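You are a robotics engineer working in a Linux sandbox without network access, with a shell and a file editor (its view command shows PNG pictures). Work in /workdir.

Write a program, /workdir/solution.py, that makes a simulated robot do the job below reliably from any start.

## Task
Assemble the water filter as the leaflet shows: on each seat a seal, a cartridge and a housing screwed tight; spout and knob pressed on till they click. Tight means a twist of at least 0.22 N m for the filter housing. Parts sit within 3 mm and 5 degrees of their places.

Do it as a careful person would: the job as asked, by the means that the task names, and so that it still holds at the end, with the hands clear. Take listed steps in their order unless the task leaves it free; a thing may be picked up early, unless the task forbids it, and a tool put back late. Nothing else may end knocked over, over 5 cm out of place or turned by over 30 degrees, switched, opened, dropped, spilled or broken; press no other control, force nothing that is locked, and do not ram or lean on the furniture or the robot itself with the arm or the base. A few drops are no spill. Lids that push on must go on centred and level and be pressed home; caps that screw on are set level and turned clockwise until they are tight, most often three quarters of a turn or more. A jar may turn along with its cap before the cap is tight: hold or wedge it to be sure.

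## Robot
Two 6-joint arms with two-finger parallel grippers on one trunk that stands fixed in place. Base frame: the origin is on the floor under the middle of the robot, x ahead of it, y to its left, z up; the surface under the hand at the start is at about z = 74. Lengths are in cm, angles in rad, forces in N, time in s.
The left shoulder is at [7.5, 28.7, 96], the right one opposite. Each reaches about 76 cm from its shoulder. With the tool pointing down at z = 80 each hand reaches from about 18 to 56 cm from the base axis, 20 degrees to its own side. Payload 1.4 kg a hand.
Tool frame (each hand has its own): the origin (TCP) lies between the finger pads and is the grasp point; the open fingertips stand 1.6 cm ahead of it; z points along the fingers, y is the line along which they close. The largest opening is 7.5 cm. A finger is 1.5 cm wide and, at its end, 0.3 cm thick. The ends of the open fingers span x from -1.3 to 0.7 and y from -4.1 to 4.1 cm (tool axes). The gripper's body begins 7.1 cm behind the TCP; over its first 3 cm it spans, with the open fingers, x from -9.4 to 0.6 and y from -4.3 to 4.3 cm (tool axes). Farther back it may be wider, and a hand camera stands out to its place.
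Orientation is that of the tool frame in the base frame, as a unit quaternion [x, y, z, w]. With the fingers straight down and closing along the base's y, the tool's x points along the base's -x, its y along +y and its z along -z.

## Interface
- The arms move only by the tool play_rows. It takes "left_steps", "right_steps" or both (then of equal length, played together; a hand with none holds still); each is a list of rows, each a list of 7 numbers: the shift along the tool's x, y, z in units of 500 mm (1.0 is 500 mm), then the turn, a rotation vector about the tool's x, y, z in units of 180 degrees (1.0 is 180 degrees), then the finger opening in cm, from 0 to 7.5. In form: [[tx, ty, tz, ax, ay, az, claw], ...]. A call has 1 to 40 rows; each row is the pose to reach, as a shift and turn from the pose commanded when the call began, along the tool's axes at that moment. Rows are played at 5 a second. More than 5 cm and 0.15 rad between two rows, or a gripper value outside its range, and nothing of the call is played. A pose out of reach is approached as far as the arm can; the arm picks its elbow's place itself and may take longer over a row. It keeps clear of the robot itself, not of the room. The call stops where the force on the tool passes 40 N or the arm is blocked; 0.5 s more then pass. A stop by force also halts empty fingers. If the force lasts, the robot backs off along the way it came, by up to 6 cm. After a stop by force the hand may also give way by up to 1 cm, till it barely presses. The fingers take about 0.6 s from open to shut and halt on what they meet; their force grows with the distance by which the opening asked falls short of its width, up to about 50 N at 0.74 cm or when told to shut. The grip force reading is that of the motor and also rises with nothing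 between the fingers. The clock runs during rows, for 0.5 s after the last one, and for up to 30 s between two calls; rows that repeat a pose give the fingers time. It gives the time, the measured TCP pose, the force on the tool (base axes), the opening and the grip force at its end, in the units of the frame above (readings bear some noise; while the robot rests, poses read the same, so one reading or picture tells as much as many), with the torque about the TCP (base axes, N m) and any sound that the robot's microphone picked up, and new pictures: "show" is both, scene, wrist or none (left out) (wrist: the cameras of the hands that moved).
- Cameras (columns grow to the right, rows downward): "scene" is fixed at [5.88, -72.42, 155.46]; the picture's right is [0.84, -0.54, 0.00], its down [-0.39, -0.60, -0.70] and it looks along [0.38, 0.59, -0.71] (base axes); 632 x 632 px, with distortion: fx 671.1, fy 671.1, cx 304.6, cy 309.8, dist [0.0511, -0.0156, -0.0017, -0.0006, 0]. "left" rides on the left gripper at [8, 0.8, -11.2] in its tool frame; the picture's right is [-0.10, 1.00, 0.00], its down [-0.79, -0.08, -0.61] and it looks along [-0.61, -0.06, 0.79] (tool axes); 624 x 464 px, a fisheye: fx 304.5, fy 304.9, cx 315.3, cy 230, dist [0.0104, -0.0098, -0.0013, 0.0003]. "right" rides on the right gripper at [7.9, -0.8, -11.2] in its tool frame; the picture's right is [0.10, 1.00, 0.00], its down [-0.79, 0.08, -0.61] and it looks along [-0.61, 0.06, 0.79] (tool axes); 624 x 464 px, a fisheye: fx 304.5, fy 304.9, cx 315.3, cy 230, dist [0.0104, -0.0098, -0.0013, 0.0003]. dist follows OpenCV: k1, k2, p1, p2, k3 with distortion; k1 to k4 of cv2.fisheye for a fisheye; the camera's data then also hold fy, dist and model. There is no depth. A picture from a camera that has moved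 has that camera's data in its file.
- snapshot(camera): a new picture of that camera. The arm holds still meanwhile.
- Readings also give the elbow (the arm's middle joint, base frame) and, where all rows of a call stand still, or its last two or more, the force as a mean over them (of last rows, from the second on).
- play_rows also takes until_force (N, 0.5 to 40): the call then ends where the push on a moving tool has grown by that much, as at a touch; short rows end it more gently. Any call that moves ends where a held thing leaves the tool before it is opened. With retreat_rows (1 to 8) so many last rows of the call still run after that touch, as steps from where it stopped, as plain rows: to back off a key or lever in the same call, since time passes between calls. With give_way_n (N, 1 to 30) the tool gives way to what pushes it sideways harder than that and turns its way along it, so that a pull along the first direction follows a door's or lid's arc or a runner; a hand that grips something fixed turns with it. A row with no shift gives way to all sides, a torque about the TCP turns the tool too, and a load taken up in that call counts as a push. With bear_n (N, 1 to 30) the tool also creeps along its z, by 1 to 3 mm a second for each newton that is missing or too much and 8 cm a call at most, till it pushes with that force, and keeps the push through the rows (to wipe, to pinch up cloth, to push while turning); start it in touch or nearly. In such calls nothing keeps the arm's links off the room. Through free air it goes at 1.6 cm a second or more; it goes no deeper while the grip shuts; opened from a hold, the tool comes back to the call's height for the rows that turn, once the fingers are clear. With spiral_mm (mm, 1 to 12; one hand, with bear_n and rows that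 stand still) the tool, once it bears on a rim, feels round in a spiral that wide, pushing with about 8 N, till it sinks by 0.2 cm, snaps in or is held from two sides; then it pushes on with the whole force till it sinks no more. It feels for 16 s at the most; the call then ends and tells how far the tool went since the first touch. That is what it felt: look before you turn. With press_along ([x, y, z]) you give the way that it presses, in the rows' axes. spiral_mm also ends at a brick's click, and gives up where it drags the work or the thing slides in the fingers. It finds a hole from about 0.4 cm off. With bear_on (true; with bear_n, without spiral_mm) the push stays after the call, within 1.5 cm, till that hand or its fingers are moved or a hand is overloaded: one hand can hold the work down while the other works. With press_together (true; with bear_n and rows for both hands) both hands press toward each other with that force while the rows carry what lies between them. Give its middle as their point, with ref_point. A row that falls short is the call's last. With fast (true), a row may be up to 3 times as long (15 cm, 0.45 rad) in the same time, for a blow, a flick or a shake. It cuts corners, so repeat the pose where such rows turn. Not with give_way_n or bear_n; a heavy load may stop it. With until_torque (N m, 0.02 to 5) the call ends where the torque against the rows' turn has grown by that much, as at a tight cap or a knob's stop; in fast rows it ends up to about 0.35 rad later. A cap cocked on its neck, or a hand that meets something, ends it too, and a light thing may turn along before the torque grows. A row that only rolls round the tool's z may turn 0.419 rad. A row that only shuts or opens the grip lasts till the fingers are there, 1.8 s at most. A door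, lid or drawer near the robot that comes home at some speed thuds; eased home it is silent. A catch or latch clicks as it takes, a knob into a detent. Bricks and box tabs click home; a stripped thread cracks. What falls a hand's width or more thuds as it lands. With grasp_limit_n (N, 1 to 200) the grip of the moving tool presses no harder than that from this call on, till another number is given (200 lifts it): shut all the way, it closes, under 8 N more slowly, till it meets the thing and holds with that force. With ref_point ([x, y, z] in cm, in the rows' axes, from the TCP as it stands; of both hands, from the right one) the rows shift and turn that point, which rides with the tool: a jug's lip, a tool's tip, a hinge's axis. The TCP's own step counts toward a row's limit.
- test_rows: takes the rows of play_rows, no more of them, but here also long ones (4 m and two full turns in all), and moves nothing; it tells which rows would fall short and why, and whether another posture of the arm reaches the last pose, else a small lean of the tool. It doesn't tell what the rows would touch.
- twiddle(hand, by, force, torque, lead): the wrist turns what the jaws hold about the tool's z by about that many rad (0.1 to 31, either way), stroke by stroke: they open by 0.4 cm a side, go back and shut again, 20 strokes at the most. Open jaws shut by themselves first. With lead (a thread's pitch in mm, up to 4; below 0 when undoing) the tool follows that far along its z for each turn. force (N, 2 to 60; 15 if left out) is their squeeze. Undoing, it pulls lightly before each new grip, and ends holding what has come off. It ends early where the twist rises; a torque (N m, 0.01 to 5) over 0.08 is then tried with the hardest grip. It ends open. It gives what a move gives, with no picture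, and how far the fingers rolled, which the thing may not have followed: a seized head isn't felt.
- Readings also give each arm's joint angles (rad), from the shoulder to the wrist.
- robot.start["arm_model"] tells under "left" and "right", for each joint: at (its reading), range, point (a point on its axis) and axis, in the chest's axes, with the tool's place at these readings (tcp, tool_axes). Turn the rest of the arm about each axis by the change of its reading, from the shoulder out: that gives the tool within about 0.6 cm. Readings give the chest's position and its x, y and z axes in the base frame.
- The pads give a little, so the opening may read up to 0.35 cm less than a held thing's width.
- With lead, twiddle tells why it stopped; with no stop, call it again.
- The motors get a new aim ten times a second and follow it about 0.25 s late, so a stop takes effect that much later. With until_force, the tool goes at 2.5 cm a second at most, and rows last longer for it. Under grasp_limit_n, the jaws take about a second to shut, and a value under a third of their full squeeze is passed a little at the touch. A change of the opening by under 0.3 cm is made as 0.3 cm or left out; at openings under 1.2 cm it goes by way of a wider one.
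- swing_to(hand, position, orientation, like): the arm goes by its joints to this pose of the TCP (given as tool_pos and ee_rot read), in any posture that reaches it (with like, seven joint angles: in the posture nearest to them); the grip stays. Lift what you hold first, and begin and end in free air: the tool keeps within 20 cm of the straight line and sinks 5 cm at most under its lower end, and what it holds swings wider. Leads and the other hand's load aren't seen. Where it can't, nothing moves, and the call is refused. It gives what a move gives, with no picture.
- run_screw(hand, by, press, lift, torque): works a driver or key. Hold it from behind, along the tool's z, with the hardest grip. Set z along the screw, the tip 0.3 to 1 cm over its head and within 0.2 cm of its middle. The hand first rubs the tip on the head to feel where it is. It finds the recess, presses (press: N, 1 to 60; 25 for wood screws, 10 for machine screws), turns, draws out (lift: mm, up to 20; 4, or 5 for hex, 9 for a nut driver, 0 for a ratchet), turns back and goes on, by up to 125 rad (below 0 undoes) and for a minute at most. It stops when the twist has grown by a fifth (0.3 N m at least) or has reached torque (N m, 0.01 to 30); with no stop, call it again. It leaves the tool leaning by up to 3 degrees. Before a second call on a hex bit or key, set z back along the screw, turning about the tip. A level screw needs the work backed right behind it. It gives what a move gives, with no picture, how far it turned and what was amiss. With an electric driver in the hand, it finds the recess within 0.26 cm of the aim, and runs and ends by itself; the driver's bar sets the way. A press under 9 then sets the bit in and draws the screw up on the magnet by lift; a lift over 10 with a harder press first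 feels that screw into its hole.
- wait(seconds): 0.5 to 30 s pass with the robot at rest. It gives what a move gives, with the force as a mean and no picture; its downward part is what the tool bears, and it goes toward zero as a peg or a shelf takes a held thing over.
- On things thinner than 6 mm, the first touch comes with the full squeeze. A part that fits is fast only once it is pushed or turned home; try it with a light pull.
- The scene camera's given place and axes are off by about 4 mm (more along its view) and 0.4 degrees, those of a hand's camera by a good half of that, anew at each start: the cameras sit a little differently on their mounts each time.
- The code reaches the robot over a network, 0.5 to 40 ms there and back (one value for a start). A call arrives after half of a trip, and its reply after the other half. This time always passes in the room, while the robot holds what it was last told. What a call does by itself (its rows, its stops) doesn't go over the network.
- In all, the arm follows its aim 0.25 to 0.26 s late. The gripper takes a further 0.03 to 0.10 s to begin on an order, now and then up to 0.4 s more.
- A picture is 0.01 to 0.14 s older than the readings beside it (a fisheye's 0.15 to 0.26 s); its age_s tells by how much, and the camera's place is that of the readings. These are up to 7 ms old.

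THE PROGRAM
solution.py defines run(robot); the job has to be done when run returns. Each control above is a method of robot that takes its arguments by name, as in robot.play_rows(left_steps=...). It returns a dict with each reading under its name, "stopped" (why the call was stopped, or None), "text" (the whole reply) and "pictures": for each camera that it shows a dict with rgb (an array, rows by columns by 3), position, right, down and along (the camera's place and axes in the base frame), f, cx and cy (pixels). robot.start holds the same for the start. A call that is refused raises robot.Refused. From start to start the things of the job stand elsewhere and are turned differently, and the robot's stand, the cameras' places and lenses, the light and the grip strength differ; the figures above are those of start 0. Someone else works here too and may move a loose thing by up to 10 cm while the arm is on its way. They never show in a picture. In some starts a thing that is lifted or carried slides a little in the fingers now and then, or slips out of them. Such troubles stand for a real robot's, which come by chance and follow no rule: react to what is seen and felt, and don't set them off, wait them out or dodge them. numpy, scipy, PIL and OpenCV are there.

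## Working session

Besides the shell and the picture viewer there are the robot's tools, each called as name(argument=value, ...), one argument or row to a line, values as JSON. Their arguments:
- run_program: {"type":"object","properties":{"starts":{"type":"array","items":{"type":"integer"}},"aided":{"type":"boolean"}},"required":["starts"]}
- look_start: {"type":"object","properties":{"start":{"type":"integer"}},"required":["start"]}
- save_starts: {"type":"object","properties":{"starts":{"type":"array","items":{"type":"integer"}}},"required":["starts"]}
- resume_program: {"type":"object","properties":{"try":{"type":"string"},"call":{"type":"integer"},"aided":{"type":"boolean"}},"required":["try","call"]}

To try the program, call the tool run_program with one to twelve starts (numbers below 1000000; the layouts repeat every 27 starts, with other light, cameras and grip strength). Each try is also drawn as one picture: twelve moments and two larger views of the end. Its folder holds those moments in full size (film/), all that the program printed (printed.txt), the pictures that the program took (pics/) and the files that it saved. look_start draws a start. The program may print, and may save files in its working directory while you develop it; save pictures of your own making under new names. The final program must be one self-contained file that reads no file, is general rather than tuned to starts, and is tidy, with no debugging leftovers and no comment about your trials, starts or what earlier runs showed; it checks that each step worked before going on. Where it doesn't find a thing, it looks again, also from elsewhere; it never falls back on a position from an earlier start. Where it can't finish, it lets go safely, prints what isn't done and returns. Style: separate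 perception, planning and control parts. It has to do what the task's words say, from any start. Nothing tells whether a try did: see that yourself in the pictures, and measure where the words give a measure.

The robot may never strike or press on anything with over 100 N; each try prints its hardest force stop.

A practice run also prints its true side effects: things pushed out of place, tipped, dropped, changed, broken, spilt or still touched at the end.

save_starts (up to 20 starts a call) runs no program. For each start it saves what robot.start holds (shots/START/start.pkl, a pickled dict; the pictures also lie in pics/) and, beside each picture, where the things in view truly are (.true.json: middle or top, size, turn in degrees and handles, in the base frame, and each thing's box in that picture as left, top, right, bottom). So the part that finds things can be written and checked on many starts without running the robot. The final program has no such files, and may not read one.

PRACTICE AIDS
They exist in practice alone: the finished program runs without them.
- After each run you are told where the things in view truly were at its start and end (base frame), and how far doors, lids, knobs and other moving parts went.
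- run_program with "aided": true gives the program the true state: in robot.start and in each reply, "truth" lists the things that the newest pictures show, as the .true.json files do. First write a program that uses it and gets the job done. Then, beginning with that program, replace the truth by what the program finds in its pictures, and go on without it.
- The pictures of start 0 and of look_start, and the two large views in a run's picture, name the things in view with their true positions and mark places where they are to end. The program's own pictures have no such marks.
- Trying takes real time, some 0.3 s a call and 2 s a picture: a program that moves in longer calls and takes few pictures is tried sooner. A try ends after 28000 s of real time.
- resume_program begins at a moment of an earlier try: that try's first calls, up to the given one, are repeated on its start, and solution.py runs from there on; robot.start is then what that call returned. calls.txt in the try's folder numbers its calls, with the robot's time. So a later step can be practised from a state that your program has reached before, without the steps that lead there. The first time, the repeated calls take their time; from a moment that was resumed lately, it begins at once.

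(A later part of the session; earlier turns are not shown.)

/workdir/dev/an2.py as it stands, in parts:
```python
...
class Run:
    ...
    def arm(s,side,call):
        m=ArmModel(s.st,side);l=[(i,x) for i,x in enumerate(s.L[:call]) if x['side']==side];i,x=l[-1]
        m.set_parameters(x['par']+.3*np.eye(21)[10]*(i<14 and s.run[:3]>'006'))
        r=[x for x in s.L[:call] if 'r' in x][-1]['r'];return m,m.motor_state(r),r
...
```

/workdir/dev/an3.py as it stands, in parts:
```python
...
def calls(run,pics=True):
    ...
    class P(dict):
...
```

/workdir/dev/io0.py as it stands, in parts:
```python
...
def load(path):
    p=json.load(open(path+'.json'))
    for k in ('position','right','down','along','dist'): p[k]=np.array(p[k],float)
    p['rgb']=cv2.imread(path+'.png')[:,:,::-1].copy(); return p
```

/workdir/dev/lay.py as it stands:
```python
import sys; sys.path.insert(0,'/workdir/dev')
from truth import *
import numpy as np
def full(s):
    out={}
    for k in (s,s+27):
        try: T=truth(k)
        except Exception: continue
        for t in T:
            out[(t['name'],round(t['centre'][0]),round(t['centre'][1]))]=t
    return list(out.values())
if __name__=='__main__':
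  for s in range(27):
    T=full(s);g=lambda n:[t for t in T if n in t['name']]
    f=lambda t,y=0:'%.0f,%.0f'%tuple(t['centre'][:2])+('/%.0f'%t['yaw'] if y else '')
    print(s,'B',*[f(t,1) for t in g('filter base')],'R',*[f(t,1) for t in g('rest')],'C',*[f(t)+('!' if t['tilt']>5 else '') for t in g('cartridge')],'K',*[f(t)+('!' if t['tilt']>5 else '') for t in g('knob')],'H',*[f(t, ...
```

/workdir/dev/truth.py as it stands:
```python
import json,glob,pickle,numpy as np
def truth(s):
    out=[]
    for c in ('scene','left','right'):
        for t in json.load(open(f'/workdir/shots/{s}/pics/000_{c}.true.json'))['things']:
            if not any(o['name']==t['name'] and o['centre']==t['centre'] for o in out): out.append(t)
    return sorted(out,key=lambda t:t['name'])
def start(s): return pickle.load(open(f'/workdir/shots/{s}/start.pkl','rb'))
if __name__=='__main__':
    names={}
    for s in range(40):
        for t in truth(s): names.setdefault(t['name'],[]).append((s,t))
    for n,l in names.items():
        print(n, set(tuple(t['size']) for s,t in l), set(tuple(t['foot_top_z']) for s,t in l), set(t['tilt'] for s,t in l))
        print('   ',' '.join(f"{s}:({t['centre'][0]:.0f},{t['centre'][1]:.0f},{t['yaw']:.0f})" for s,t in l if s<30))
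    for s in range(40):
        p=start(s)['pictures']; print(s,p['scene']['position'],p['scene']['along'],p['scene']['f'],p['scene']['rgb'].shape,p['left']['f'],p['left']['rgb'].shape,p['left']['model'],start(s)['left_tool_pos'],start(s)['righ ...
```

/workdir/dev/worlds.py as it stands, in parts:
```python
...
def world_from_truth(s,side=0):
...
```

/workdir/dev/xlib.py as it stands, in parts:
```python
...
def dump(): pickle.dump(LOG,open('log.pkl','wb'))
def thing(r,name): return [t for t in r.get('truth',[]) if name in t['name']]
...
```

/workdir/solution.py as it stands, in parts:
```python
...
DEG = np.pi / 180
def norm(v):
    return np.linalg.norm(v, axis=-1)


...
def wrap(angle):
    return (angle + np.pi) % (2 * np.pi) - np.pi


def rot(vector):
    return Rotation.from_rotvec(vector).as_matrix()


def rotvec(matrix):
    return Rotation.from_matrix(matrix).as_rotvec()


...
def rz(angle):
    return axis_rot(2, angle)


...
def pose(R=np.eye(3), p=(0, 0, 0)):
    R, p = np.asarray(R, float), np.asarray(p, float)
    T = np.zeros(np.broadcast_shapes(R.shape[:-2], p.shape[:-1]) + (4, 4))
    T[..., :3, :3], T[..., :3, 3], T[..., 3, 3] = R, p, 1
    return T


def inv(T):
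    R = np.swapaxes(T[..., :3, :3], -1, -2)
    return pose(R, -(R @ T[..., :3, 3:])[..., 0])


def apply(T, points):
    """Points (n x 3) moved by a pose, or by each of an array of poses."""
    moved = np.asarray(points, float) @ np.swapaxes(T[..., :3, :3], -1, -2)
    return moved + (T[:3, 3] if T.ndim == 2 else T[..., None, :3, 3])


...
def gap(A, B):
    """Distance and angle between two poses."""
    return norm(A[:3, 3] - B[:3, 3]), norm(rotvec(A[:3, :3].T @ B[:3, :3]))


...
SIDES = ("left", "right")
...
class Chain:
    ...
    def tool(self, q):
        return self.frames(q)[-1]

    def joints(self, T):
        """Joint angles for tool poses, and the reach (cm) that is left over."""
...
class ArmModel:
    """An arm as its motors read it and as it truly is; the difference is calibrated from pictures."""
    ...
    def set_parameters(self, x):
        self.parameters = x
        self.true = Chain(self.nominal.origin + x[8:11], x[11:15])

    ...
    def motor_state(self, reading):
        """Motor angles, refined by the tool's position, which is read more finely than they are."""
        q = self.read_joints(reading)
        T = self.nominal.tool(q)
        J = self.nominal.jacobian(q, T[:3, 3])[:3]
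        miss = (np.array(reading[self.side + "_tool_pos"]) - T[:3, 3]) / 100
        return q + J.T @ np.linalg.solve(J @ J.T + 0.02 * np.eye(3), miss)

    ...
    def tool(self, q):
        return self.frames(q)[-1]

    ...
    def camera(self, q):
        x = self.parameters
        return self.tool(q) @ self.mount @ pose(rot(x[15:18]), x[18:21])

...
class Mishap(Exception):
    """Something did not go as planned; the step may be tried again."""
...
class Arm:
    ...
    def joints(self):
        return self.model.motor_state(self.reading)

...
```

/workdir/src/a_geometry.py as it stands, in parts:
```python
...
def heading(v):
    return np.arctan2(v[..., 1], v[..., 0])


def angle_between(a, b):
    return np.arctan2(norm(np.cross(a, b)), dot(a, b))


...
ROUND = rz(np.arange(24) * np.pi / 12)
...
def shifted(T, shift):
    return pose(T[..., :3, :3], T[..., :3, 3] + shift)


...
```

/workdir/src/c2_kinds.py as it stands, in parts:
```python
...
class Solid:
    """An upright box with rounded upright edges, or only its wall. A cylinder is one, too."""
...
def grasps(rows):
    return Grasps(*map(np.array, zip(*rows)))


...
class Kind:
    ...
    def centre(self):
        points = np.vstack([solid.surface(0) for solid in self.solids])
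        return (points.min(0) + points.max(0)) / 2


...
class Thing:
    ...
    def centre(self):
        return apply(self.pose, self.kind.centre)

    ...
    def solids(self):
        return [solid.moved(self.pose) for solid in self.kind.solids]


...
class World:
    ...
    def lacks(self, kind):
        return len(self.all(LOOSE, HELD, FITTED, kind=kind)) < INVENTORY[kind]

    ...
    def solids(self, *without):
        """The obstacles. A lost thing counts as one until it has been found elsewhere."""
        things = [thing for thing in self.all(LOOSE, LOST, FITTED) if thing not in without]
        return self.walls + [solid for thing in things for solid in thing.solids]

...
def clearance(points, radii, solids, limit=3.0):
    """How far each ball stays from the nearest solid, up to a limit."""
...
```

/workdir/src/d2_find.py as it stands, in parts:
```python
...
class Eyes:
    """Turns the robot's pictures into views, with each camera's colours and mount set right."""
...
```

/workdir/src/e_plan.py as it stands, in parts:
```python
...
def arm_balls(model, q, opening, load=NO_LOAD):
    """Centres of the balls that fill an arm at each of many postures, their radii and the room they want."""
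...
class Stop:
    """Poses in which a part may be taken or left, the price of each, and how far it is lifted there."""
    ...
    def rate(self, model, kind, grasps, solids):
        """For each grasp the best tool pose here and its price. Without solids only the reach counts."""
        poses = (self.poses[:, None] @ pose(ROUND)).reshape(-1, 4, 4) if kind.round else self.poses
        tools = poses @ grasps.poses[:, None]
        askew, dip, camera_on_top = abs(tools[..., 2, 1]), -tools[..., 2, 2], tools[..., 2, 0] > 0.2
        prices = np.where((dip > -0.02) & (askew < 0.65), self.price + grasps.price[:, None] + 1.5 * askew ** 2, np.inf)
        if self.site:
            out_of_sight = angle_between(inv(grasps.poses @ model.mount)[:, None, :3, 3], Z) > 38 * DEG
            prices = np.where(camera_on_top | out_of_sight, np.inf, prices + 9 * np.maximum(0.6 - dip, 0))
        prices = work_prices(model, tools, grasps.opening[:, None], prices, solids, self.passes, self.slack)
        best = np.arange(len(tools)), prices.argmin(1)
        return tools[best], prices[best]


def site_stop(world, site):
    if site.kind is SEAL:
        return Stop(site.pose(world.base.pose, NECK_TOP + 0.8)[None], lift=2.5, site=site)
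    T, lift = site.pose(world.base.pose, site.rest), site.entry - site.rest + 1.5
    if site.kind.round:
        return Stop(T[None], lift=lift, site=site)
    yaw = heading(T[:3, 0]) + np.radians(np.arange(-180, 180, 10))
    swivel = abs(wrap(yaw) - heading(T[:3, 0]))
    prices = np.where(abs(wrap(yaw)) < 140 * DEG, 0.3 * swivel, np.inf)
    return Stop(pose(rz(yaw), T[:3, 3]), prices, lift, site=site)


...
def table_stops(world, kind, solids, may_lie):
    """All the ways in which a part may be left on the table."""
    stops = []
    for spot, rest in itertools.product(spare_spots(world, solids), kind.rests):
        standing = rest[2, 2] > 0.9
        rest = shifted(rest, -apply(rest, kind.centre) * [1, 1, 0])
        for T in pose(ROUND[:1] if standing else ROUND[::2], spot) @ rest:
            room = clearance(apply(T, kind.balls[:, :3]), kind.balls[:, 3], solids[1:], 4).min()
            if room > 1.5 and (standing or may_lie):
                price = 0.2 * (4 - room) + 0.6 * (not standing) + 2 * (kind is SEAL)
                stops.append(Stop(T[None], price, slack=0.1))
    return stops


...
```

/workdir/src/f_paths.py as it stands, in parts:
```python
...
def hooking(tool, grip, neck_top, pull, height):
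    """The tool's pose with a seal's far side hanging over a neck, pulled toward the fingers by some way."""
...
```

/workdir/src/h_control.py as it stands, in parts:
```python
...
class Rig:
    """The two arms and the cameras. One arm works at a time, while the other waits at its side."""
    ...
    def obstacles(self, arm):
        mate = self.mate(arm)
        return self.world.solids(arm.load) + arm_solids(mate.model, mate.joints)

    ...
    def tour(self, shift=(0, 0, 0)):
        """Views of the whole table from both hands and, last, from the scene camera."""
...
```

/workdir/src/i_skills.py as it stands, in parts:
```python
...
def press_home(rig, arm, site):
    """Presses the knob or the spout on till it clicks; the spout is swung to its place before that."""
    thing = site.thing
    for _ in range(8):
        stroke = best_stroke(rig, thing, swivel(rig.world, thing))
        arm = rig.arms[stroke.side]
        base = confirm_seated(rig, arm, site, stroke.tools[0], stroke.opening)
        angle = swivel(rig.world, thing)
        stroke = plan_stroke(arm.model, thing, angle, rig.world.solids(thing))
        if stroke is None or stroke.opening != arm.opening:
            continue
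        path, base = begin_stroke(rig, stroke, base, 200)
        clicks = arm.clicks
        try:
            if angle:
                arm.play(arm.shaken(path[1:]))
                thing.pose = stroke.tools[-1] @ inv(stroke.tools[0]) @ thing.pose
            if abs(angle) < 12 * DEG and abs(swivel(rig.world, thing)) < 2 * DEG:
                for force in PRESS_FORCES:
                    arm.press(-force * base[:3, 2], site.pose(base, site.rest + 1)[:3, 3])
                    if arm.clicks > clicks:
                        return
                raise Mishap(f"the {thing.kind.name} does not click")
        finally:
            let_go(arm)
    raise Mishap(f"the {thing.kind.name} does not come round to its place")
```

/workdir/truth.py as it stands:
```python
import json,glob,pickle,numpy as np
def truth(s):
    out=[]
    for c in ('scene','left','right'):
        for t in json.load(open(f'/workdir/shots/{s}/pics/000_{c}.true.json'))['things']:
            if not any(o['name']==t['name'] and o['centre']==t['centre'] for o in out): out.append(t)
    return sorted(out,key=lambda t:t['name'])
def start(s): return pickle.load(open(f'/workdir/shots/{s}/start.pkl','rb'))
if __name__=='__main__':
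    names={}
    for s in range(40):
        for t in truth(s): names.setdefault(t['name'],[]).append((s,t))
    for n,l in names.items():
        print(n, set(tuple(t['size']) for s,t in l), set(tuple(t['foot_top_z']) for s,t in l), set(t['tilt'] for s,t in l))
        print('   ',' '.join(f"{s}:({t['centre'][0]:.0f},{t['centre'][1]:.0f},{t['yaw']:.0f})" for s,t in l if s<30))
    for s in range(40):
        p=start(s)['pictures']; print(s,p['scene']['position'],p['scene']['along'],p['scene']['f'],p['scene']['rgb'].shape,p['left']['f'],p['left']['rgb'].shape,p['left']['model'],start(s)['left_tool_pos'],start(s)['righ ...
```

```bash
cd /workdir; cat > dev/wrap.py <<'E'


# ---- development recorder and tracer (not part of the final program)
import pickle as _pk, time as _tm, os as _os, traceback as _tb
RESUME = None
np.set_printoptions(precision=2, suppress=True, linewidth=250)
_S = dict(n=0, depth=0, fits=[], truth=[], last=None, out=None, rig=None, sites=None, done=None, k=0)
def say(*a): print('%3d %s' % (_S['n'], ' ' * _S['depth']) + ' '.join(' '.join(str(x).split()).replace('[ ', '[').replace(' ]', ']') for x in a), file=_S['out'], flush=True)
class Recorder:
    def __init__(s, robot, start=None):
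        s.robot = robot; s.Refused = robot.Refused; s.start = start or robot.start; s.live = not getattr(robot, 'offline', 0)
        if s.live: s.f = open('calls.pkl', 'wb')
        s.save('start', {}, robot.start)
    def save(s, name, kw, r):
        _S['last'] = r
        if r.get('truth'): _S['truth'] = r['truth']
        if not s.live: return
        q = dict(r); q['pictures'] = {c: {k: v for k, v in p.items() if k != 'rgb'} for c, p in (r.get('pictures') or {}).items()}
        for c, p in (r.get('pictures') or {}).items(): cv2.imwrite('c%03d_%s.png' % (_S['n'], c), p['rgb'][:, :, ::-1], [cv2.IMWRITE_PNG_COMPRESSION, 1])
        _pk.dump((name, kw, q), s.f); s.f.flush()
    def call(s, name, kw):
        r = getattr(s.robot, name)(**kw); _S['n'] += 1; s.save(name, kw, r)
        if r.get('stopped') or r.get('heard') or 'out of reach' in r['text']: say('!!', (r.get('stopped') or '')[:90], r.get('heard') or '', 'OUT OF REACH' * ('out of reach' in r['text']))
        return r
    def play_rows(s, **kw): return s.call('play_rows', kw)
    def snapshot(s, **kw): return s.call('snapshot', kw)
_TN = {'seal': 'sealing', 'housing': 'housing', 'spout': 'swivel', 'knob': 'knob', 'seal rest': 'rest', 'spout holder': 'holder', 'filter base': 'filter base'}
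def _true(th):
    n = _TN.get(th.kind.name, th.kind.name.split()[0]); l = [t for t in _S['truth'] if n in t['name']]
    return min(l, key=lambda t: norm(np.array(t['centre']) - th.centre)) if l else None
def _tt(th, local=False):
    t = _true(th)
    if not t: return ''
    b = [x for x in _S['truth'] if 'filter base' in x['name']]
    if local and b:
        B = pose(rz(b[0]['yaw'] * DEG), b[0]['centre'][:2] + [74.5]) @ pose(p=X)
        return '| T %s tilt %d yaw %d' % (apply(inv(B), t['centre']) - th.kind.centre[2] * Z, t['tilt'], wrap((t['yaw'] - b[0]['yaw']) * DEG) / DEG)
    return '| T %s tilt %d yaw %d' % (np.array(t['centre']), t['tilt'], t['yaw'])
def _lean(T): return 'lean%d' % np.degrees(np.arccos(-T[2, 2]))
def _sup(): return ' '.join('%.2f/%.2f' % f for f in _S['fits'][-3:])
def _hook(owner, name, before=None, after=None):
    f = owner[name] if isinstance(owner, dict) else getattr(owner, name)
    def g(*a, **k):
        if before: say(name, *before(*a, **k)); _S['depth'] += 1
        _S['fits'] = []; t = _tm.process_time()
        try: r = f(*a, **k)
        finally: _S['depth'] -= bool(before)
        t = _tm.process_time() - t
        if after:
            o = after(r, *a, **k)
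            if o: say(name, *o, 'cpu%.0f' % t if t > 2 and not before else '')
        return r
    if isinstance(owner, dict): owner[name] = g
    else: setattr(owner, name, g)
_G = globals(); _fit_pose = fit_pose
def fit_pose(*a, **k):
    r = _fit_pose(*a, **k); _S['fits'].append((r.support, r.in_view)); return r
def _leg(l): return ('none',) if not l else (l.side, '%.1f' % l.price, l.thing.centre, _lean(l.take) if l.take is not None else '', 'o%.1f' % l.opening, '->', 'site' if l.stop.site else l.leave[:3, 3], _lean(l.leave))
def _rel(world, base):
    a = _S['rig'].busy
    if not a.load or base is None: return ''
    H = inv(base) @ a.load.pose; return 'held at %s tilt %s %s' % (H[:3, 3], np.degrees(H[:2, 2]).round(), _tt(a.load, True))
_hook(_G, 'plan_leg', None, lambda r, *a, **k: _leg(r))
_hook(_G, 'plan_rest', None, lambda r, *a, **k: _leg(r))
_hook(_G, 'plan_stroke', None, lambda r, m, t, a, s: (m.side, 'want %d' % np.degrees(a)) + (('none',) if not r else ('%.1f' % r.price, _lean(r.tools[0]), '%d deg' % np.degrees(r.angle), r.opening)))
_hook(_G, 'follow', None, lambda r, w, v, t: (t.kind.name, 'NONE' if r is None else apply(r, t.kind.centre) - t.centre, _sup(), _tt(t) if r is None else '') if r is None or _S.get('picking') else None)
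_hook(_G, 'sight_base', None, lambda r, w, v, k=None: ('NONE' if r is None else '%s %.1f' % ((r - (w.base.pose if k is None else k))[:3, 3], np.degrees(gap(r, w.base.pose if k is None else k)[1])), _sup(), _rel(w, r)))
_hook(_G, 'fit_held', None, lambda r, w, v, t, g: ('KEPT' if r is g else '%s %.1f' % (apply(r, t.kind.centre) - apply(g, t.kind.centre), np.degrees(angle_between(r[:3, 2], g[:3, 2]))), _sup(), 'w%.2f' % _S['last'][v.side + '_opening']))
_hook(_G, 'fit_seated', None, lambda r, w, v, s, b: ('NONE' if r is None else '%s tilt %s yaw %d' % (r[:3, 3] - s.spot * [1, 1, 0], np.degrees(r[:2, 2]).round(), np.degrees(heading(r[:3, 0]))), _sup(), _tt(s.thing, True)))
_hook(_G, 'review', None, lambda r, w, v: ('CHANGED', [t.kind.name for t in w.all(LOST)]) if r else None)
_hook(World, 'add', None, lambda r, w, t: (t.kind.name, t.centre, _tt(t)))
_hook(_G, 'turn_once', None, lambda r, a, p: ('twist %.2f' % a.twist, 'rest', len(r), 'grip %.0f' % a.reading[a.side + '_grip_force'], 'lag', (a.tool - a.command)[:3, 3]))
_hook(Arm, 'shut', None, lambda r, a, w, s: ('w%.2f' % a.reading[a.side + '_opening'], 'of', w))
_hook(Arm, 'press', None, lambda r, a, f, p: ('%.0f N' % norm(f), 'clicks', a.clicks))
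_hook(Rig, 'search', lambda r, k: (k.name,))
_pick = pick_up
def pick_up(*a):
    _S['picking'] = 1
    try: return _pick(*a)
    finally: _S['picking'] = 0
for _n in ('pick_up', 'set_down', 'put_on', 'begin_stroke'): _hook(_G, _n, lambda *a, **k: ('t%.0f' % _S['last']['time'],))
_hook(_G, 'plan_nudge', None, lambda r, m, s, l, so: ('%.1f' % r[0], l, _lean(r[1][0])))
_init = Mishap.__init__
def _mishap(s, text): _init(s, text); say('MISHAP', text[:150])
Mishap.__init__ = _mishap
_KINDS = {k.name: k for k in (*INVENTORY, BASE)}
def _state():
    rig, T = _S['rig'], _S['rig'].world.things; ix = lambda t: None if t is None else T.index(t)
    return dict(call=_S['n'], things=[(t.kind.name, t.pose, t.state) for t in T], walls=[vars(w) for w in rig.world.walls], table=rig.world.table, gains=rig.eyes.gains,
                sites=[ix(s.thing) for s in _S['sites']], done=[s in _S['done'] for s in _S['sites']],
                arms={k: dict({n: getattr(a, n) for n in ('aim', 'opening', 'grip', 'held_width', 'open_width', 'clicks')}, load=ix(a.load), parameters=a.model.parameters, mount=a.model.mount,
                              reading={x: y for x, y in a.reading.items() if x != 'pictures'}) for k, a in rig.arms.items()})
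def _restore(rig, sites, done, d):
    w = rig.world; w.things = [Thing(_KINDS[n], p, s) for n, p, s in d['things']]; w.base = w.things[0]; w.walls = [Solid(**x) for x in d['walls']]; w.table = d['table']; rig.eyes.gains = d['gains']
    for s, i, x in zip(sites, d['sites'], d['done']):
        s.thing = None if i is None else w.things[i]
        if x: done.add(s)
    for k, a in rig.arms.items():
        x = dict(d['arms'][k]); a.model.set_parameters(x.pop('parameters')); a.model.mount = x.pop('mount'); i = x.pop('load'); a.load = None if i is None else w.things[i]; vars(a).update(x)
    _S['n'] = d['call']
def _keep():
    if not getattr(_S['rig'].robot, 'live', 0): return
    _pk.dump(_state(), open('s%03d.pkl' % _S['n'], 'wb'))
_fit = fit
def fit(rig, site):
    if site in _S['done']: return True
    _keep(); say('=====', site.name, 't%.0f' % _S['last']['time'], 'cpu%.0f' % _tm.process_time()); return _fit(rig, site)
def _finisher(f):
    def g(rig, arm, site): _keep(); say('--', f.__name__, 't%.0f' % _S['last']['time']); return f(rig, arm, site)
    return g
FINISHES = {k: _finisher(f) for k, f in FINISHES.items()}
_assemble = assemble
def assemble(rig, sites, done):
    _S.update(sites=sites, done=done)
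    if RESUME: _restore(rig, sites, done, _pk.load(open('/workdir/runs/%s/s%03d.pkl' % RESUME, 'rb')))
    say('base', rig.world.base.pose[:3, 3], '%.1f' % np.degrees(heading(rig.world.base.pose[:3, 0])), [len(m.sightings) for m in rig.models.values()], 'lacks', [k.name for k in INVENTORY if rig.world.lacks(k)])
    return _assemble(rig, sites, done)
_survey = Rig.survey
def _surv(rig):
    _S['rig'] = rig
    if not RESUME: _survey(rig)
Rig.survey = _surv
_run = run
def run(robot):
    _S['out'] = _S['out'] or open('out.txt', 'w'); start = None
    if RESUME:
        d = '/workdir/runs/' + RESUME[0]
        while not _os.path.exists(d + '/c000_scene.png') or _os.path.exists(d + '/from.txt'): d = '/workdir/runs/' + open(d + '/from.txt').read()
        start = _pk.load(open(d + '/calls.pkl', 'rb'))[2]; open('from.txt', 'w').write(RESUME[0]); _S['n'] = RESUME[1]
        for c, p in start['pictures'].items(): p['rgb'] = np.ascontiguousarray(cv2.imread(d + '/c000_%s.png' % c)[:, :, ::-1])
    try: _run(Recorder(robot, start))
    except Exception: say(_tb.format_exc()); raise
    say('end t%.0f cpu%.0f' % (_S['last']['time'], _tm.process_time()))
E
cat > build.sh <<'E'
# sh build.sh [dev [RUN CALL]]: concatenates the sources; "dev" appends the recorder
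cat src/*.py > solution.py
if [ "$1" = dev ]; then cat dev/wrap.py >> solution.py; fi
if [ -n "$2" ]; then echo "RESUME = ('$2', $3)" >> solution.py; fi
python3 -c "compile(open('solution.py').read(),'solution.py','exec')"; wc solution.py
E
cat > dev/fake.py <<'E'
# kinematic stand-in with perfect perception: tests the logic and the planning on a layout
import sys,os,io,time
exec(open('/workdir/dev/an3.py').read());exec(open('/workdir/dev/worlds.py').read())
class Fake:
    offline=1
    class Refused(Exception): pass
    def __init__(s,n):
        s.start=start(n);s.m={k:ArmModel(s.start,k) for k in SIDES};s.T={k:s.m[k].nominal.tool(s.m[k].motor_state(s.start)) for k in s.m};s.r=dict(s.start);s.t=0;s.calls=s.pics=0;s.turn=0;s.hits=[];s.least=9
    def snapshot(s,**kw): s.pics+=1;return s.r
    def play_rows(s,**kw):
        r=dict(s.r,stopped=None,heard=None);s.calls+=1;s.pics+=kw.get('show')=='wrist'
        for k in s.m:
            if k+'_steps' in kw:
                rows=np.array(kw[k+'_steps']);assert 1<=len(rows)<=40 and 0<=rows[:,6].min() and rows[:,6].max()<=7.5
                D=pose(rot(rows[:,3:6]*np.pi),rows[:,:3]*50);P=np.concatenate([np.eye(4)[None],D]);E=inv(P[:-1])@P[1:]
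                assert norm(E[:,:3,3]).max()<5 and norm(rotvec(E[:,:3,:3])).max()<.15,(norm(E[:,:3,3]).max(),norm(rotvec(E[:,:3,:3])).max())
                m=s.m[k];Q=m.nominal.joints(s.T[k]@D)[0];s.T[k]=s.T[k]@D[-1];a=np.zeros(7);a[m.used]=Q[-1]*m.sign+m.zero;arm=_S['rig'].arms[k];w=_S['rig'].world
                o=rows[-1,6] or ((arm.held_width or 0) if 'grasp_limit_n' in kw or s.r[k+'_opening']==arm.held_width else 0)
                who=[f.function for f in __import__('inspect').stack(0)[:14]] if 0 else []
                f=sys._getframe()
                while f: who.append(f.f_code.co_name);f=f.f_back
                if w.base and 'press' not in who:
                    pts,rad,_=arm_balls(arm.model,Q,o,arm.load_balls if 'travel' in who else NO_LOAD);c=clearance(pts,rad,_S['rig'].obstacles(arm) if 'travel' in who or 'park' in who else [x for x in w.solids(arm.load,*[t for t in w.things if t is not w.base and norm(t.centre-arm.tool[:3,3])<9])]).min(1)
                    if c.min()<(.3 if 'travel' in who or 'park' in who else -.1): s.hits.append('%d:%s:%.1f'%(s.calls,[x for x in who if x in('travel','park','take_hold','let_go','turn_once','insert','hook_seal','set_down','pick_up','screw_tight','press_home')][0],c.min()))
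                tw=0
                if 'until_torque' in kw: s.turn+=gap(P[0],P[-1])[1] if len(P)<3 else norm(rotvec(E[:,:3,:3])).sum()
                if s.turn>6*np.pi: tw=.6;s.turn=0
                if 'press' in who: r['heard']='snap'
                r[k+'_ft_torque']=[0,0,tw];r[k+'_joint angles']=list(a);r[k+'_tool_pos']=list(s.T[k][:3,3]);r[k+'_opening']=o;s.t+=.2*len(rows)+.5
        r['time']=s.t;s.r=r;return r
class V: pass
def _view(s,name,p,r):
    v=V();v.side=name
    if name in SIDES: m=s.models[name];v.joints=m.motor_state(r);v.tool=m.tool(v.joints);v.eye=m.camera(v.joints)[:3,3];v.cover=lambda h:0
    return v
Eyes.view=_view
follow=lambda w,v,t:t.pose
review=lambda w,v:False
sight_base=lambda w,v,k=None:w.base.pose
fit_held=lambda w,v,t,g:g
def fit_seated(w,v,s,b):
    T=inv(w.base.pose)@s.thing.pose
    if s.kind is HOUSING and getattr(s,'seen',0): T[2,3]=3.6
    s.seen=1;return T
def _sv(rig):
    rig.tour();w=world_from_truth(N);rig.world.__dict__.update(w.__dict__)
Rig.survey=_sv;Rig.search=lambda r,k:0
exec(compile(open('/workdir/dev/wrap.py').read(),'wrap.py','exec'))
os.makedirs('/tmp/fake',exist_ok=True)
for N in map(int,sys.argv[1:]):
    _S.update(n=0,depth=0,out=open('/tmp/fake/%d.txt'%N,'w'));R=Fake(N);t0=time.process_time();run(R);print('layout',N,'t%.0f calls %d pics %d cpu %.0f'%(R.t,R.calls,R.pics,time.process_time()-t0),*R.hits,flush=True)
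E
python3 dev/fake.py 21 2>&1 | tail -20; grep -v -E "sight_base|fit_held|follow|shut" /tmp/fake/21.txt | head -120 | cut -c1-150
```

```text
seal on seat 2, attempt 1: a pose is beyond the right arm's reach
seal on seat 2, attempt 2: a pose is beyond the right arm's reach
seal on seat 2, attempt 3: a pose is beyond the right arm's reach
seal on seat 2, attempt 4: a pose is beyond the right arm's reach
seal on seat 2, attempt 5: a pose is beyond the right arm's reach
seal on seat 2, attempt 6: a pose is beyond the right arm's reach
seal on seat 2, attempt 7: a pose is beyond the right arm's reach
setting a part aside: there is no place to leave the seal
setting a part aside: there is no place to leave the seal
setting a part aside: there is no place to leave the seal
Not done: seal on seat 2, housing on seat 2
layout 21 t708 calls 233 pics 101 cpu 10 15:take_hold:-0.1 22:let_go:-0.1 43:let_go:-0.1
 12 base [46.98 -5. 74.5] -91.0 [0, 0] lacks []
 12 ===== seal on seat 1 t34 cpu1
 12 plan_leg left 0.0 [31.3 0.1 75.82] lean10 o1.3 -> site lean10 
 12 plan_leg left 0.0 [32.7 -8.3 75.82] lean10 o1.3 -> site lean10 
 12 plan_leg left 0.2 [34.1 -16.6 75.82] lean19 o1.3 -> site lean19 
 14 pick_up t39
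 18 plan_leg left 0.0 [31.3 0.1 79.82] lean9 o1.3 -> site lean10 
 19 put_on t53
 24 -- settle_seal t64
 25 fit_seated [0. 0. 3.1] tilt [0. 0.] yaw 0   
 25 ===== seal on seat 2 t67 cpu1
 25 plan_leg right 0.0 [32.7 -8.3 75.82] lean10 o1.3 -> site lean10 
 25 plan_leg right 0.0 [34.1 -16.6 75.82] lean10 o1.3 -> site lean10 
 28 pick_up t77
 32 plan_leg right 0.0 [32.7 -8.3 79.82] lean9 o1.3 -> site lean10 
 33 put_on t91
 33  MISHAP a pose is beyond the right arm's reach
 33 plan_leg right 0.0 [48.38 -4.93 90.8] lean20 o1.3 -> site lean10 
 34 put_on t94
 34  MISHAP a pose is beyond the right arm's reach
 34 plan_leg right 20.0 [48.38 -4.93 90.8] lean20 o1.3 -> site lean10 
 35 put_on t96
 35  MISHAP a pose is beyond the right arm's reach
 35 plan_leg right 20.0 [48.38 -4.93 90.8] lean20 o1.3 -> site lean10 
 36 put_on t98
 36  MISHAP a pose is beyond the right arm's reach
 36 plan_leg right 20.0 [48.38 -4.93 90.8] lean20 o1.3 -> site lean10 
 37 put_on t101
 37  MISHAP a pose is beyond the right arm's reach
 37 plan_leg right 20.0 [48.38 -4.93 90.8] lean20 o1.3 -> site lean10 
 38 put_on t104
 38  MISHAP a pose is beyond the right arm's reach
 38 plan_leg right 20.0 [48.38 -4.93 90.8] lean20 o1.3 -> site lean10 
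 39 put_on t106
 39  MISHAP a pose is beyond the right arm's reach
 39 MISHAP there is no place to leave the seal
 39 MISHAP there is no place to leave the seal
 39 MISHAP there is no place to leave the seal
 39 ===== seal on seat 3 t106 cpu2
 39 plan_leg right 0.0 [48.38 -4.93 90.8] lean20 o1.3 -> site lean10 
 40 put_on t109
 45 -- settle_seal t120
 46 fit_seated [0. 0. 3.1] tilt [0. 0.] yaw 0   
 46 ===== orange cartridge t123 cpu3
 46 plan_leg left 0.4 [59.8 13.4 77.75] lean29 o5.8 -> site lean29 
 49 pick_up t132
 53 plan_leg left 0.0 [59.8 13.4 81.75] lean29 o5.8 -> site lean29 
 54 put_on t146
 60 fit_seated [0. 0. 4.6] tilt [0. 0.] yaw -30   
 60 ===== black cartridge t161 cpu3
 60 plan_leg left 0.3 [42.5 34.4 77.75] lean19 o5.8 -> site lean19 
 61 pick_up t165
 65 plan_leg left 0.0 [42.5 34.4 81.75] lean19 o5.8 -> site lean19 
 66 put_on t180
 72 fit_seated [0. 0. 4.6] tilt [0. 0.] yaw -119   
 72 ===== white cartridge t195 cpu3
 72 plan_leg left 0.5 [65.9 25.4 77.75] lean38 o5.8 -> site lean38 
 73 pick_up t199
 77 plan_leg left 0.0 [65.9 25.4 81.75] lean37 o5.8 -> site lean38 
 78 put_on t213
 84 fit_seated [0. 0. 4.6] tilt [0. 0.] yaw 0   
 84 ===== housing on seat 1 t228 cpu3
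 84 plan_leg right 3.4 [61.85 -21.1 76.8] lean29 o7.4 -> [32.6 19.04 77.06] lean29 
 84 plan_leg right 3.8 [31.78 -28.54 76.8] lean33 o6.4 -> site lean59 
 84 plan_leg right 2.2 [40.74 -30.12 76.8] lean30 o7.4 -> [49.82 -50.18 80.45] lean59 
 87 pick_up t235
 91 plan_leg right 2.1 [40.74 -30.12 80.8] lean29 o7.4 -> [49.82 -50.18 80.45] lean59 
 92 set_down t249
 96 plan_leg right 3.4 [61.85 -21.1 76.8] lean29 o7.4 -> [32.6 19.04 77.06] lean29 
 96 plan_leg right 1.2 [31.78 -28.54 76.8] lean30 o7.4 -> site lean59 
 96 plan_leg right 0.1 [50. -50. 78.95] lean29 o7.4 -> site lean29 
 97 pick_up t269
101 plan_leg right 0.0 [50. -50. 82.95] lean29 o7.4 -> site lean29 
102 put_on t286
108 -- screw_tight t300
108 plan_stroke left want -360 1.1 lean10 195 deg 7.4 
108 plan_stroke right want -360 2.5 lean38 124 deg 7.4 
111 fit_seated [0. 0. 4.3] tilt [0. 0.] yaw 135   
111 begin_stroke t310
115 turn_once twist 0.00 rest 0 grip 0 lag [-0. -0. 0.] 
119 turn_once twist 0.00 rest 0 grip 0 lag [-0. 0. 0.] 
123 turn_once twist 0.00 rest 0 grip 0 lag [-0. 0. 0.] 
127 turn_once twist 0.00 rest 0 grip 0 lag [-0. -0. 0.] 
131 turn_once twist 0.00 rest 0 grip 0 lag [-0. 0. 0.] 
135 turn_once twist 0.60 rest 0 grip 0 lag [0. -0. 0.] 
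138 fit_seated [0. 0. 3.6] tilt [0. 0.] yaw 135   
138 ===== housing on seat 3 t408 cpu8
138 plan_leg right 3.4 [61.85 -21.1 76.8] lean29 o7.4 -> [32.6 19.04 77.06] lean29 
138 plan_leg right 1.2 [31.78 -28.54 76.8] lean30 o7.4 -> site lean59 
140 pick_up t415
144 plan_leg right 0.9 [31.78 -28.54 80.8] lean29 o7.4 -> site lean59 
145 put_on t431
151 -- screw_tight t446
151 plan_stroke left want -360 3.6 lean59 90 deg 7.4 
151 plan_stroke right want -360 0.4 lean0 220 deg 7.4 
152 fit_seated [0. 0. 4.3] tilt [0. 0.] yaw 74   
152 begin_stroke t452
156 turn_once twist 0.00 rest 0 grip 0 lag [0. -0. 0.] 
160 turn_once twist 0.00 rest 0 grip 0 lag [0. -0. 0.] 
164 turn_once twist 0.00 rest 0 grip 0 lag [0. -0. -0.] 
168 turn_once twist 0.00 rest 0 grip 0 lag [0. 0. 0.] 
172 turn_once twist 0.60 rest 0 grip 0 lag [-0. -0. 0.] 
175 fit_seated [0. 0. 3.6] tilt [0. 0.] yaw 74   
175 ===== knob t541 cpu9
175 plan_leg left 0.8 [49.2 34.9 74.95] lean45 o4.6 -> site lean45 
178 pick_up t548
182 plan_leg left 0.1 [49.2 34.9 78.95] lean44 o4.6 -> site lean45 
183 put_on t566
188 -- press_home t577
188 plan_stroke left want 0 1.7 lean45 0 deg 4.6 
188 plan_stroke right want 0 0.0 lean0 0 deg 4.6 
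191 fit_seated [0. -0. 3.85] tilt [0. 0.] yaw -30   
191 plan_stroke right want 0 0.0 lean0 0 deg 4.6 
191 begin_stroke t587
195 !!  snap 
195 press 22 N clicks 1 
197 ===== spout t599 cpu10
197 plan_leg right 2.1 [36.22 -41.3 75.] lean32 o2.4 -> site lean62 
199 pick_up t604
203 plan_leg right 2.1 [36.22 -41.3 79.] lean31 o2.4 -> site lean62 
```

```bash
cd /workdir; cat > dev/ed.py <<'E'
def sub(f,a,b):
    f='/workdir/'+(f if '/' in f else __import__('glob').glob('src/'+f+'*',root_dir='/workdir')[0]);s=open(f).read();assert s.count(a)==1,(f,a,s.count(a));open(f,'w').write(s.replace(a,b))
E
python3 - <<'E'
exec(open('dev/ed.py').read())
sub('e_','''        tools = poses @ grasps.poses[:, None]
''','''        holds = grasps.poses
        if self.site and kind is SEAL:
            holds = np.array([hooking(hold, inv(hold), pose(), 0, 0.3) for hold in holds])
        tools = poses @ holds[:, None]
''')
sub('e_','''Stop(site.pose(world.base.pose, NECK_TOP + 0.8)[None], lift=2.5, site=site)''','''Stop(site.pose(world.base.pose, NECK_TOP)[None], lift=2.5, slack=0.2, site=site)''')
sub('e_','''        rest = shifted(rest, -apply(rest, kind.centre) * [1, 1, 0])
        for T in pose(ROUND[:1]''','''        rest = shifted(rest, 0.4 * (kind is SEAL) * Z - apply(rest, kind.centre) * [1, 1, 0])
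        for T in pose(ROUND[:1]''')
sub('i_','''        if stroke is None or stroke.opening != arm.opening:''','''        if stroke is None:''')
E
(python3 dev/fake.py $(seq 0 13) > /tmp/f1.txt 2>&1 &  python3 dev/fake.py $(seq 14 26) > /tmp/f2.txt 2>&1; wait); cat /tmp/f1.txt /tmp/f2.txt | grep -v "is assembled" | sed -E 's/, attempt [0-9]//' | uniq -c | cut -c1-220
```

```text
      1 layout 0 t951 calls 326 pics 115 cpu 13 20:hook_seal:-0.1 32:hook_seal:-0.1 41:take_hold:-0.2 46:hook_seal:-0.1 47:hook_seal:-0.4 48:let_go:-0.1
      1 layout 1 t902 calls 306 pics 111 cpu 6 15:take_hold:-0.2 20:hook_seal:-0.1 22:let_go:-0.1 34:hook_seal:-0.2 36:let_go:-0.1 47:hook_seal:-0.2 264:take_hold:-0.5 269:set_down:-0.5 270:let_go:-0.3
      1 layout 2 t922 calls 294 pics 116 cpu 11 15:take_hold:-0.2 22:let_go:-0.1 36:let_go:-0.1 48:hook_seal:-0.3 49:let_go:-0.1 229:take_hold:-0.1 249:travel:0.0 253:travel:-2.1 255:set_down:-0.5 256:let_go:-0.3 260:tak
      1 layout 3 t994 calls 367 pics 112 cpu 9 20:hook_seal:-0.3 21:hook_seal:-0.5 41:take_hold:-0.2 46:hook_seal:-0.1
      1 layout 4 t970 calls 320 pics 121 cpu 15 15:take_hold:-0.1 20:hook_seal:-0.2 22:let_go:-0.1 35:hook_seal:-0.3 36:let_go:-0.1 46:hook_seal:-0.2 48:let_go:-0.1 283:set_down:-0.4 288:take_hold:-0.2
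      7 housing on seat 3: no housing was found within reach
      1 Not done: housing on seat 3
      1 layout 5 t841 calls 293 pics 111 cpu 25 15:take_hold:-0.2 20:hook_seal:-0.2 32:hook_seal:-0.2 33:hook_seal:-0.5 46:hook_seal:-0.2 47:hook_seal:-0.4 163:set_down:-0.2 256:set_down:-0.4
      1 layout 6 t881 calls 288 pics 111 cpu 8 15:take_hold:-0.2 21:hook_seal:-0.2 22:let_go:-0.1 32:hook_seal:-0.1 33:hook_seal:-0.4 34:let_go:-0.1 46:hook_seal:-0.1 47:hook_seal:-0.4 48:let_go:-0.1 228:take_hold:-0.1 2
      7 white cartridge: no white cartridge was found within reach
      7 knob: no knob was found within reach
      1 Not done: white cartridge, housing on seat 1, knob
      1 layout 7 t672 calls 232 pics 84 cpu 10 20:hook_seal:-0.1 22:let_go:-0.1 32:hook_seal:-0.2 33:hook_seal:-0.2 34:let_go:-0.1 39:take_hold:-0.2 77:take_hold:-0.1 193:set_down:-0.3
      7 housing on seat 1: no housing was found within reach
      1 Not done: housing on seat 1
      1 layout 8 t796 calls 286 pics 104 cpu 22 34:hook_seal:-0.2 35:hook_seal:-0.4 46:hook_seal:-0.1
      1 layout 9 t890 calls 294 pics 111 cpu 14 20:hook_seal:-0.1 22:let_go:-0.1 34:hook_seal:-0.1 35:hook_seal:-0.4 36:let_go:-0.1 48:let_go:-0.1
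      1 layout 10 t910 calls 314 pics 111 cpu 6 20:hook_seal:-0.2 21:hook_seal:-0.4 29:take_hold:-0.1 34:hook_seal:-0.1 35:hook_seal:-0.4 36:let_go:-0.1 46:hook_seal:-0.2 47:hook_seal:-0.2 48:let_go:-0.1 277:set_down:-0.
      1 layout 11 t963 calls 337 pics 118 cpu 9 15:take_hold:-0.1 20:hook_seal:-0.1 34:hook_seal:-0.2 35:hook_seal:-0.4 41:take_hold:-0.2 46:hook_seal:-0.2 47:hook_seal:-0.3 48:let_go:-0.1 288:take_hold:-0.1 293:set_down
      1 layout 12 t934 calls 292 pics 116 cpu 12 22:let_go:-0.1 33:hook_seal:-0.2 34:let_go:-0.1 39:take_hold:-0.1 45:hook_seal:-0.2 46:let_go:-0.1 253:set_down:-0.3 258:take_hold:-0.1
      1 layout 13 t889 calls 293 pics 111 cpu 10 21:hook_seal:-0.2 22:let_go:-0.1 34:let_go:-0.1 46:hook_seal:-0.1 47:hook_seal:-0.3 48:let_go:-0.1
      1 layout 14 t937 calls 294 pics 116 cpu 11 21:hook_seal:-0.2 22:let_go:-0.1 36:let_go:-0.1 47:hook_seal:-0.2 48:let_go:-0.1
      1 layout 15 t958 calls 302 pics 121 cpu 16 22:let_go:-0.1 33:hook_seal:-0.3 34:let_go:-0.1 39:take_hold:-0.1 45:hook_seal:-0.2 46:let_go:-0.1 263:set_down:-0.2
      1 layout 16 t904 calls 294 pics 116 cpu 8 22:let_go:-0.1 33:hook_seal:-0.2 34:let_go:-0.1 39:take_hold:-0.2 44:hook_seal:-0.1 46:let_go:-0.1 250:take_hold:-0.2 255:set_down:-0.3 260:take_hold:-0.1
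      1 layout 17 t932 calls 317 pics 116 cpu 12 15:take_hold:-0.1 20:hook_seal:-0.1 21:hook_seal:-0.1 22:let_go:-0.1 32:hook_seal:-0.1 34:let_go:-0.1 39:take_hold:-0.2 44:hook_seal:-0.2 45:hook_seal:-0.4
      1 layout 18 t1025 calls 373 pics 113 cpu 8 20:hook_seal:-0.2 21:hook_seal:-0.4 34:hook_seal:-0.3 35:hook_seal:-0.5 47:hook_seal:-0.2 48:hook_seal:-0.5
      1 layout 19 t921 calls 288 pics 116 cpu 10 21:hook_seal:-0.3 22:let_go:-0.1 33:hook_seal:-0.3 34:let_go:-0.1 39:take_hold:-0.1 45:hook_seal:-0.2 46:let_go:-0.1 249:set_down:-0.1
      1 layout 20 t853 calls 276 pics 106 cpu 11 22:let_go:-0.1 36:let_go:-0.1 48:hook_seal:-0.3 49:let_go:-0.1
      1 layout 21 t931 calls 302 pics 116 cpu 12 15:take_hold:-0.1 21:hook_seal:-0.3 22:let_go:-0.1 34:hook_seal:-0.1 35:hook_seal:-0.4 36:let_go:-0.1 48:let_go:-0.1
      1 layout 22 t956 calls 324 pics 116 cpu 11 15:take_hold:-0.1 20:hook_seal:-0.2 22:let_go:-0.1 32:hook_seal:-0.2 34:let_go:-0.1 39:take_hold:-0.2 44:hook_seal:-0.2 45:hook_seal:-0.4 282:set_down:-0.5 289:take_hold:-
      1 layout 23 t943 calls 339 pics 112 cpu 9 15:take_hold:-0.2 20:hook_seal:-0.2 21:hook_seal:-0.5 34:hook_seal:-0.2 35:hook_seal:-0.4 46:hook_seal:-0.2 47:hook_seal:-0.4 314:set_down:-0.5
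      1 layout 24 t913 calls 306 pics 111 cpu 7 22:let_go:-0.1 34:hook_seal:-0.1 35:hook_seal:-0.2 36:let_go:-0.1 47:hook_seal:-0.2 49:let_go:-0.1
      1 layout 25 t883 calls 312 pics 107 cpu 7 20:hook_seal:-0.1 22:let_go:-0.1 47:hook_seal:-0.2 287:set_down:-0.6
      1 layout 26 t966 calls 305 pics 121 cpu 17 22:let_go:-0.1 35:hook_seal:-0.3 36:let_go:-0.1 48:hook_seal:-0.3 49:let_go:-0.1 203:set_down:-0.1
```

```bash
cd /workdir; sh build.sh dev
```

```text
  2504  15229 118475 solution.py
```

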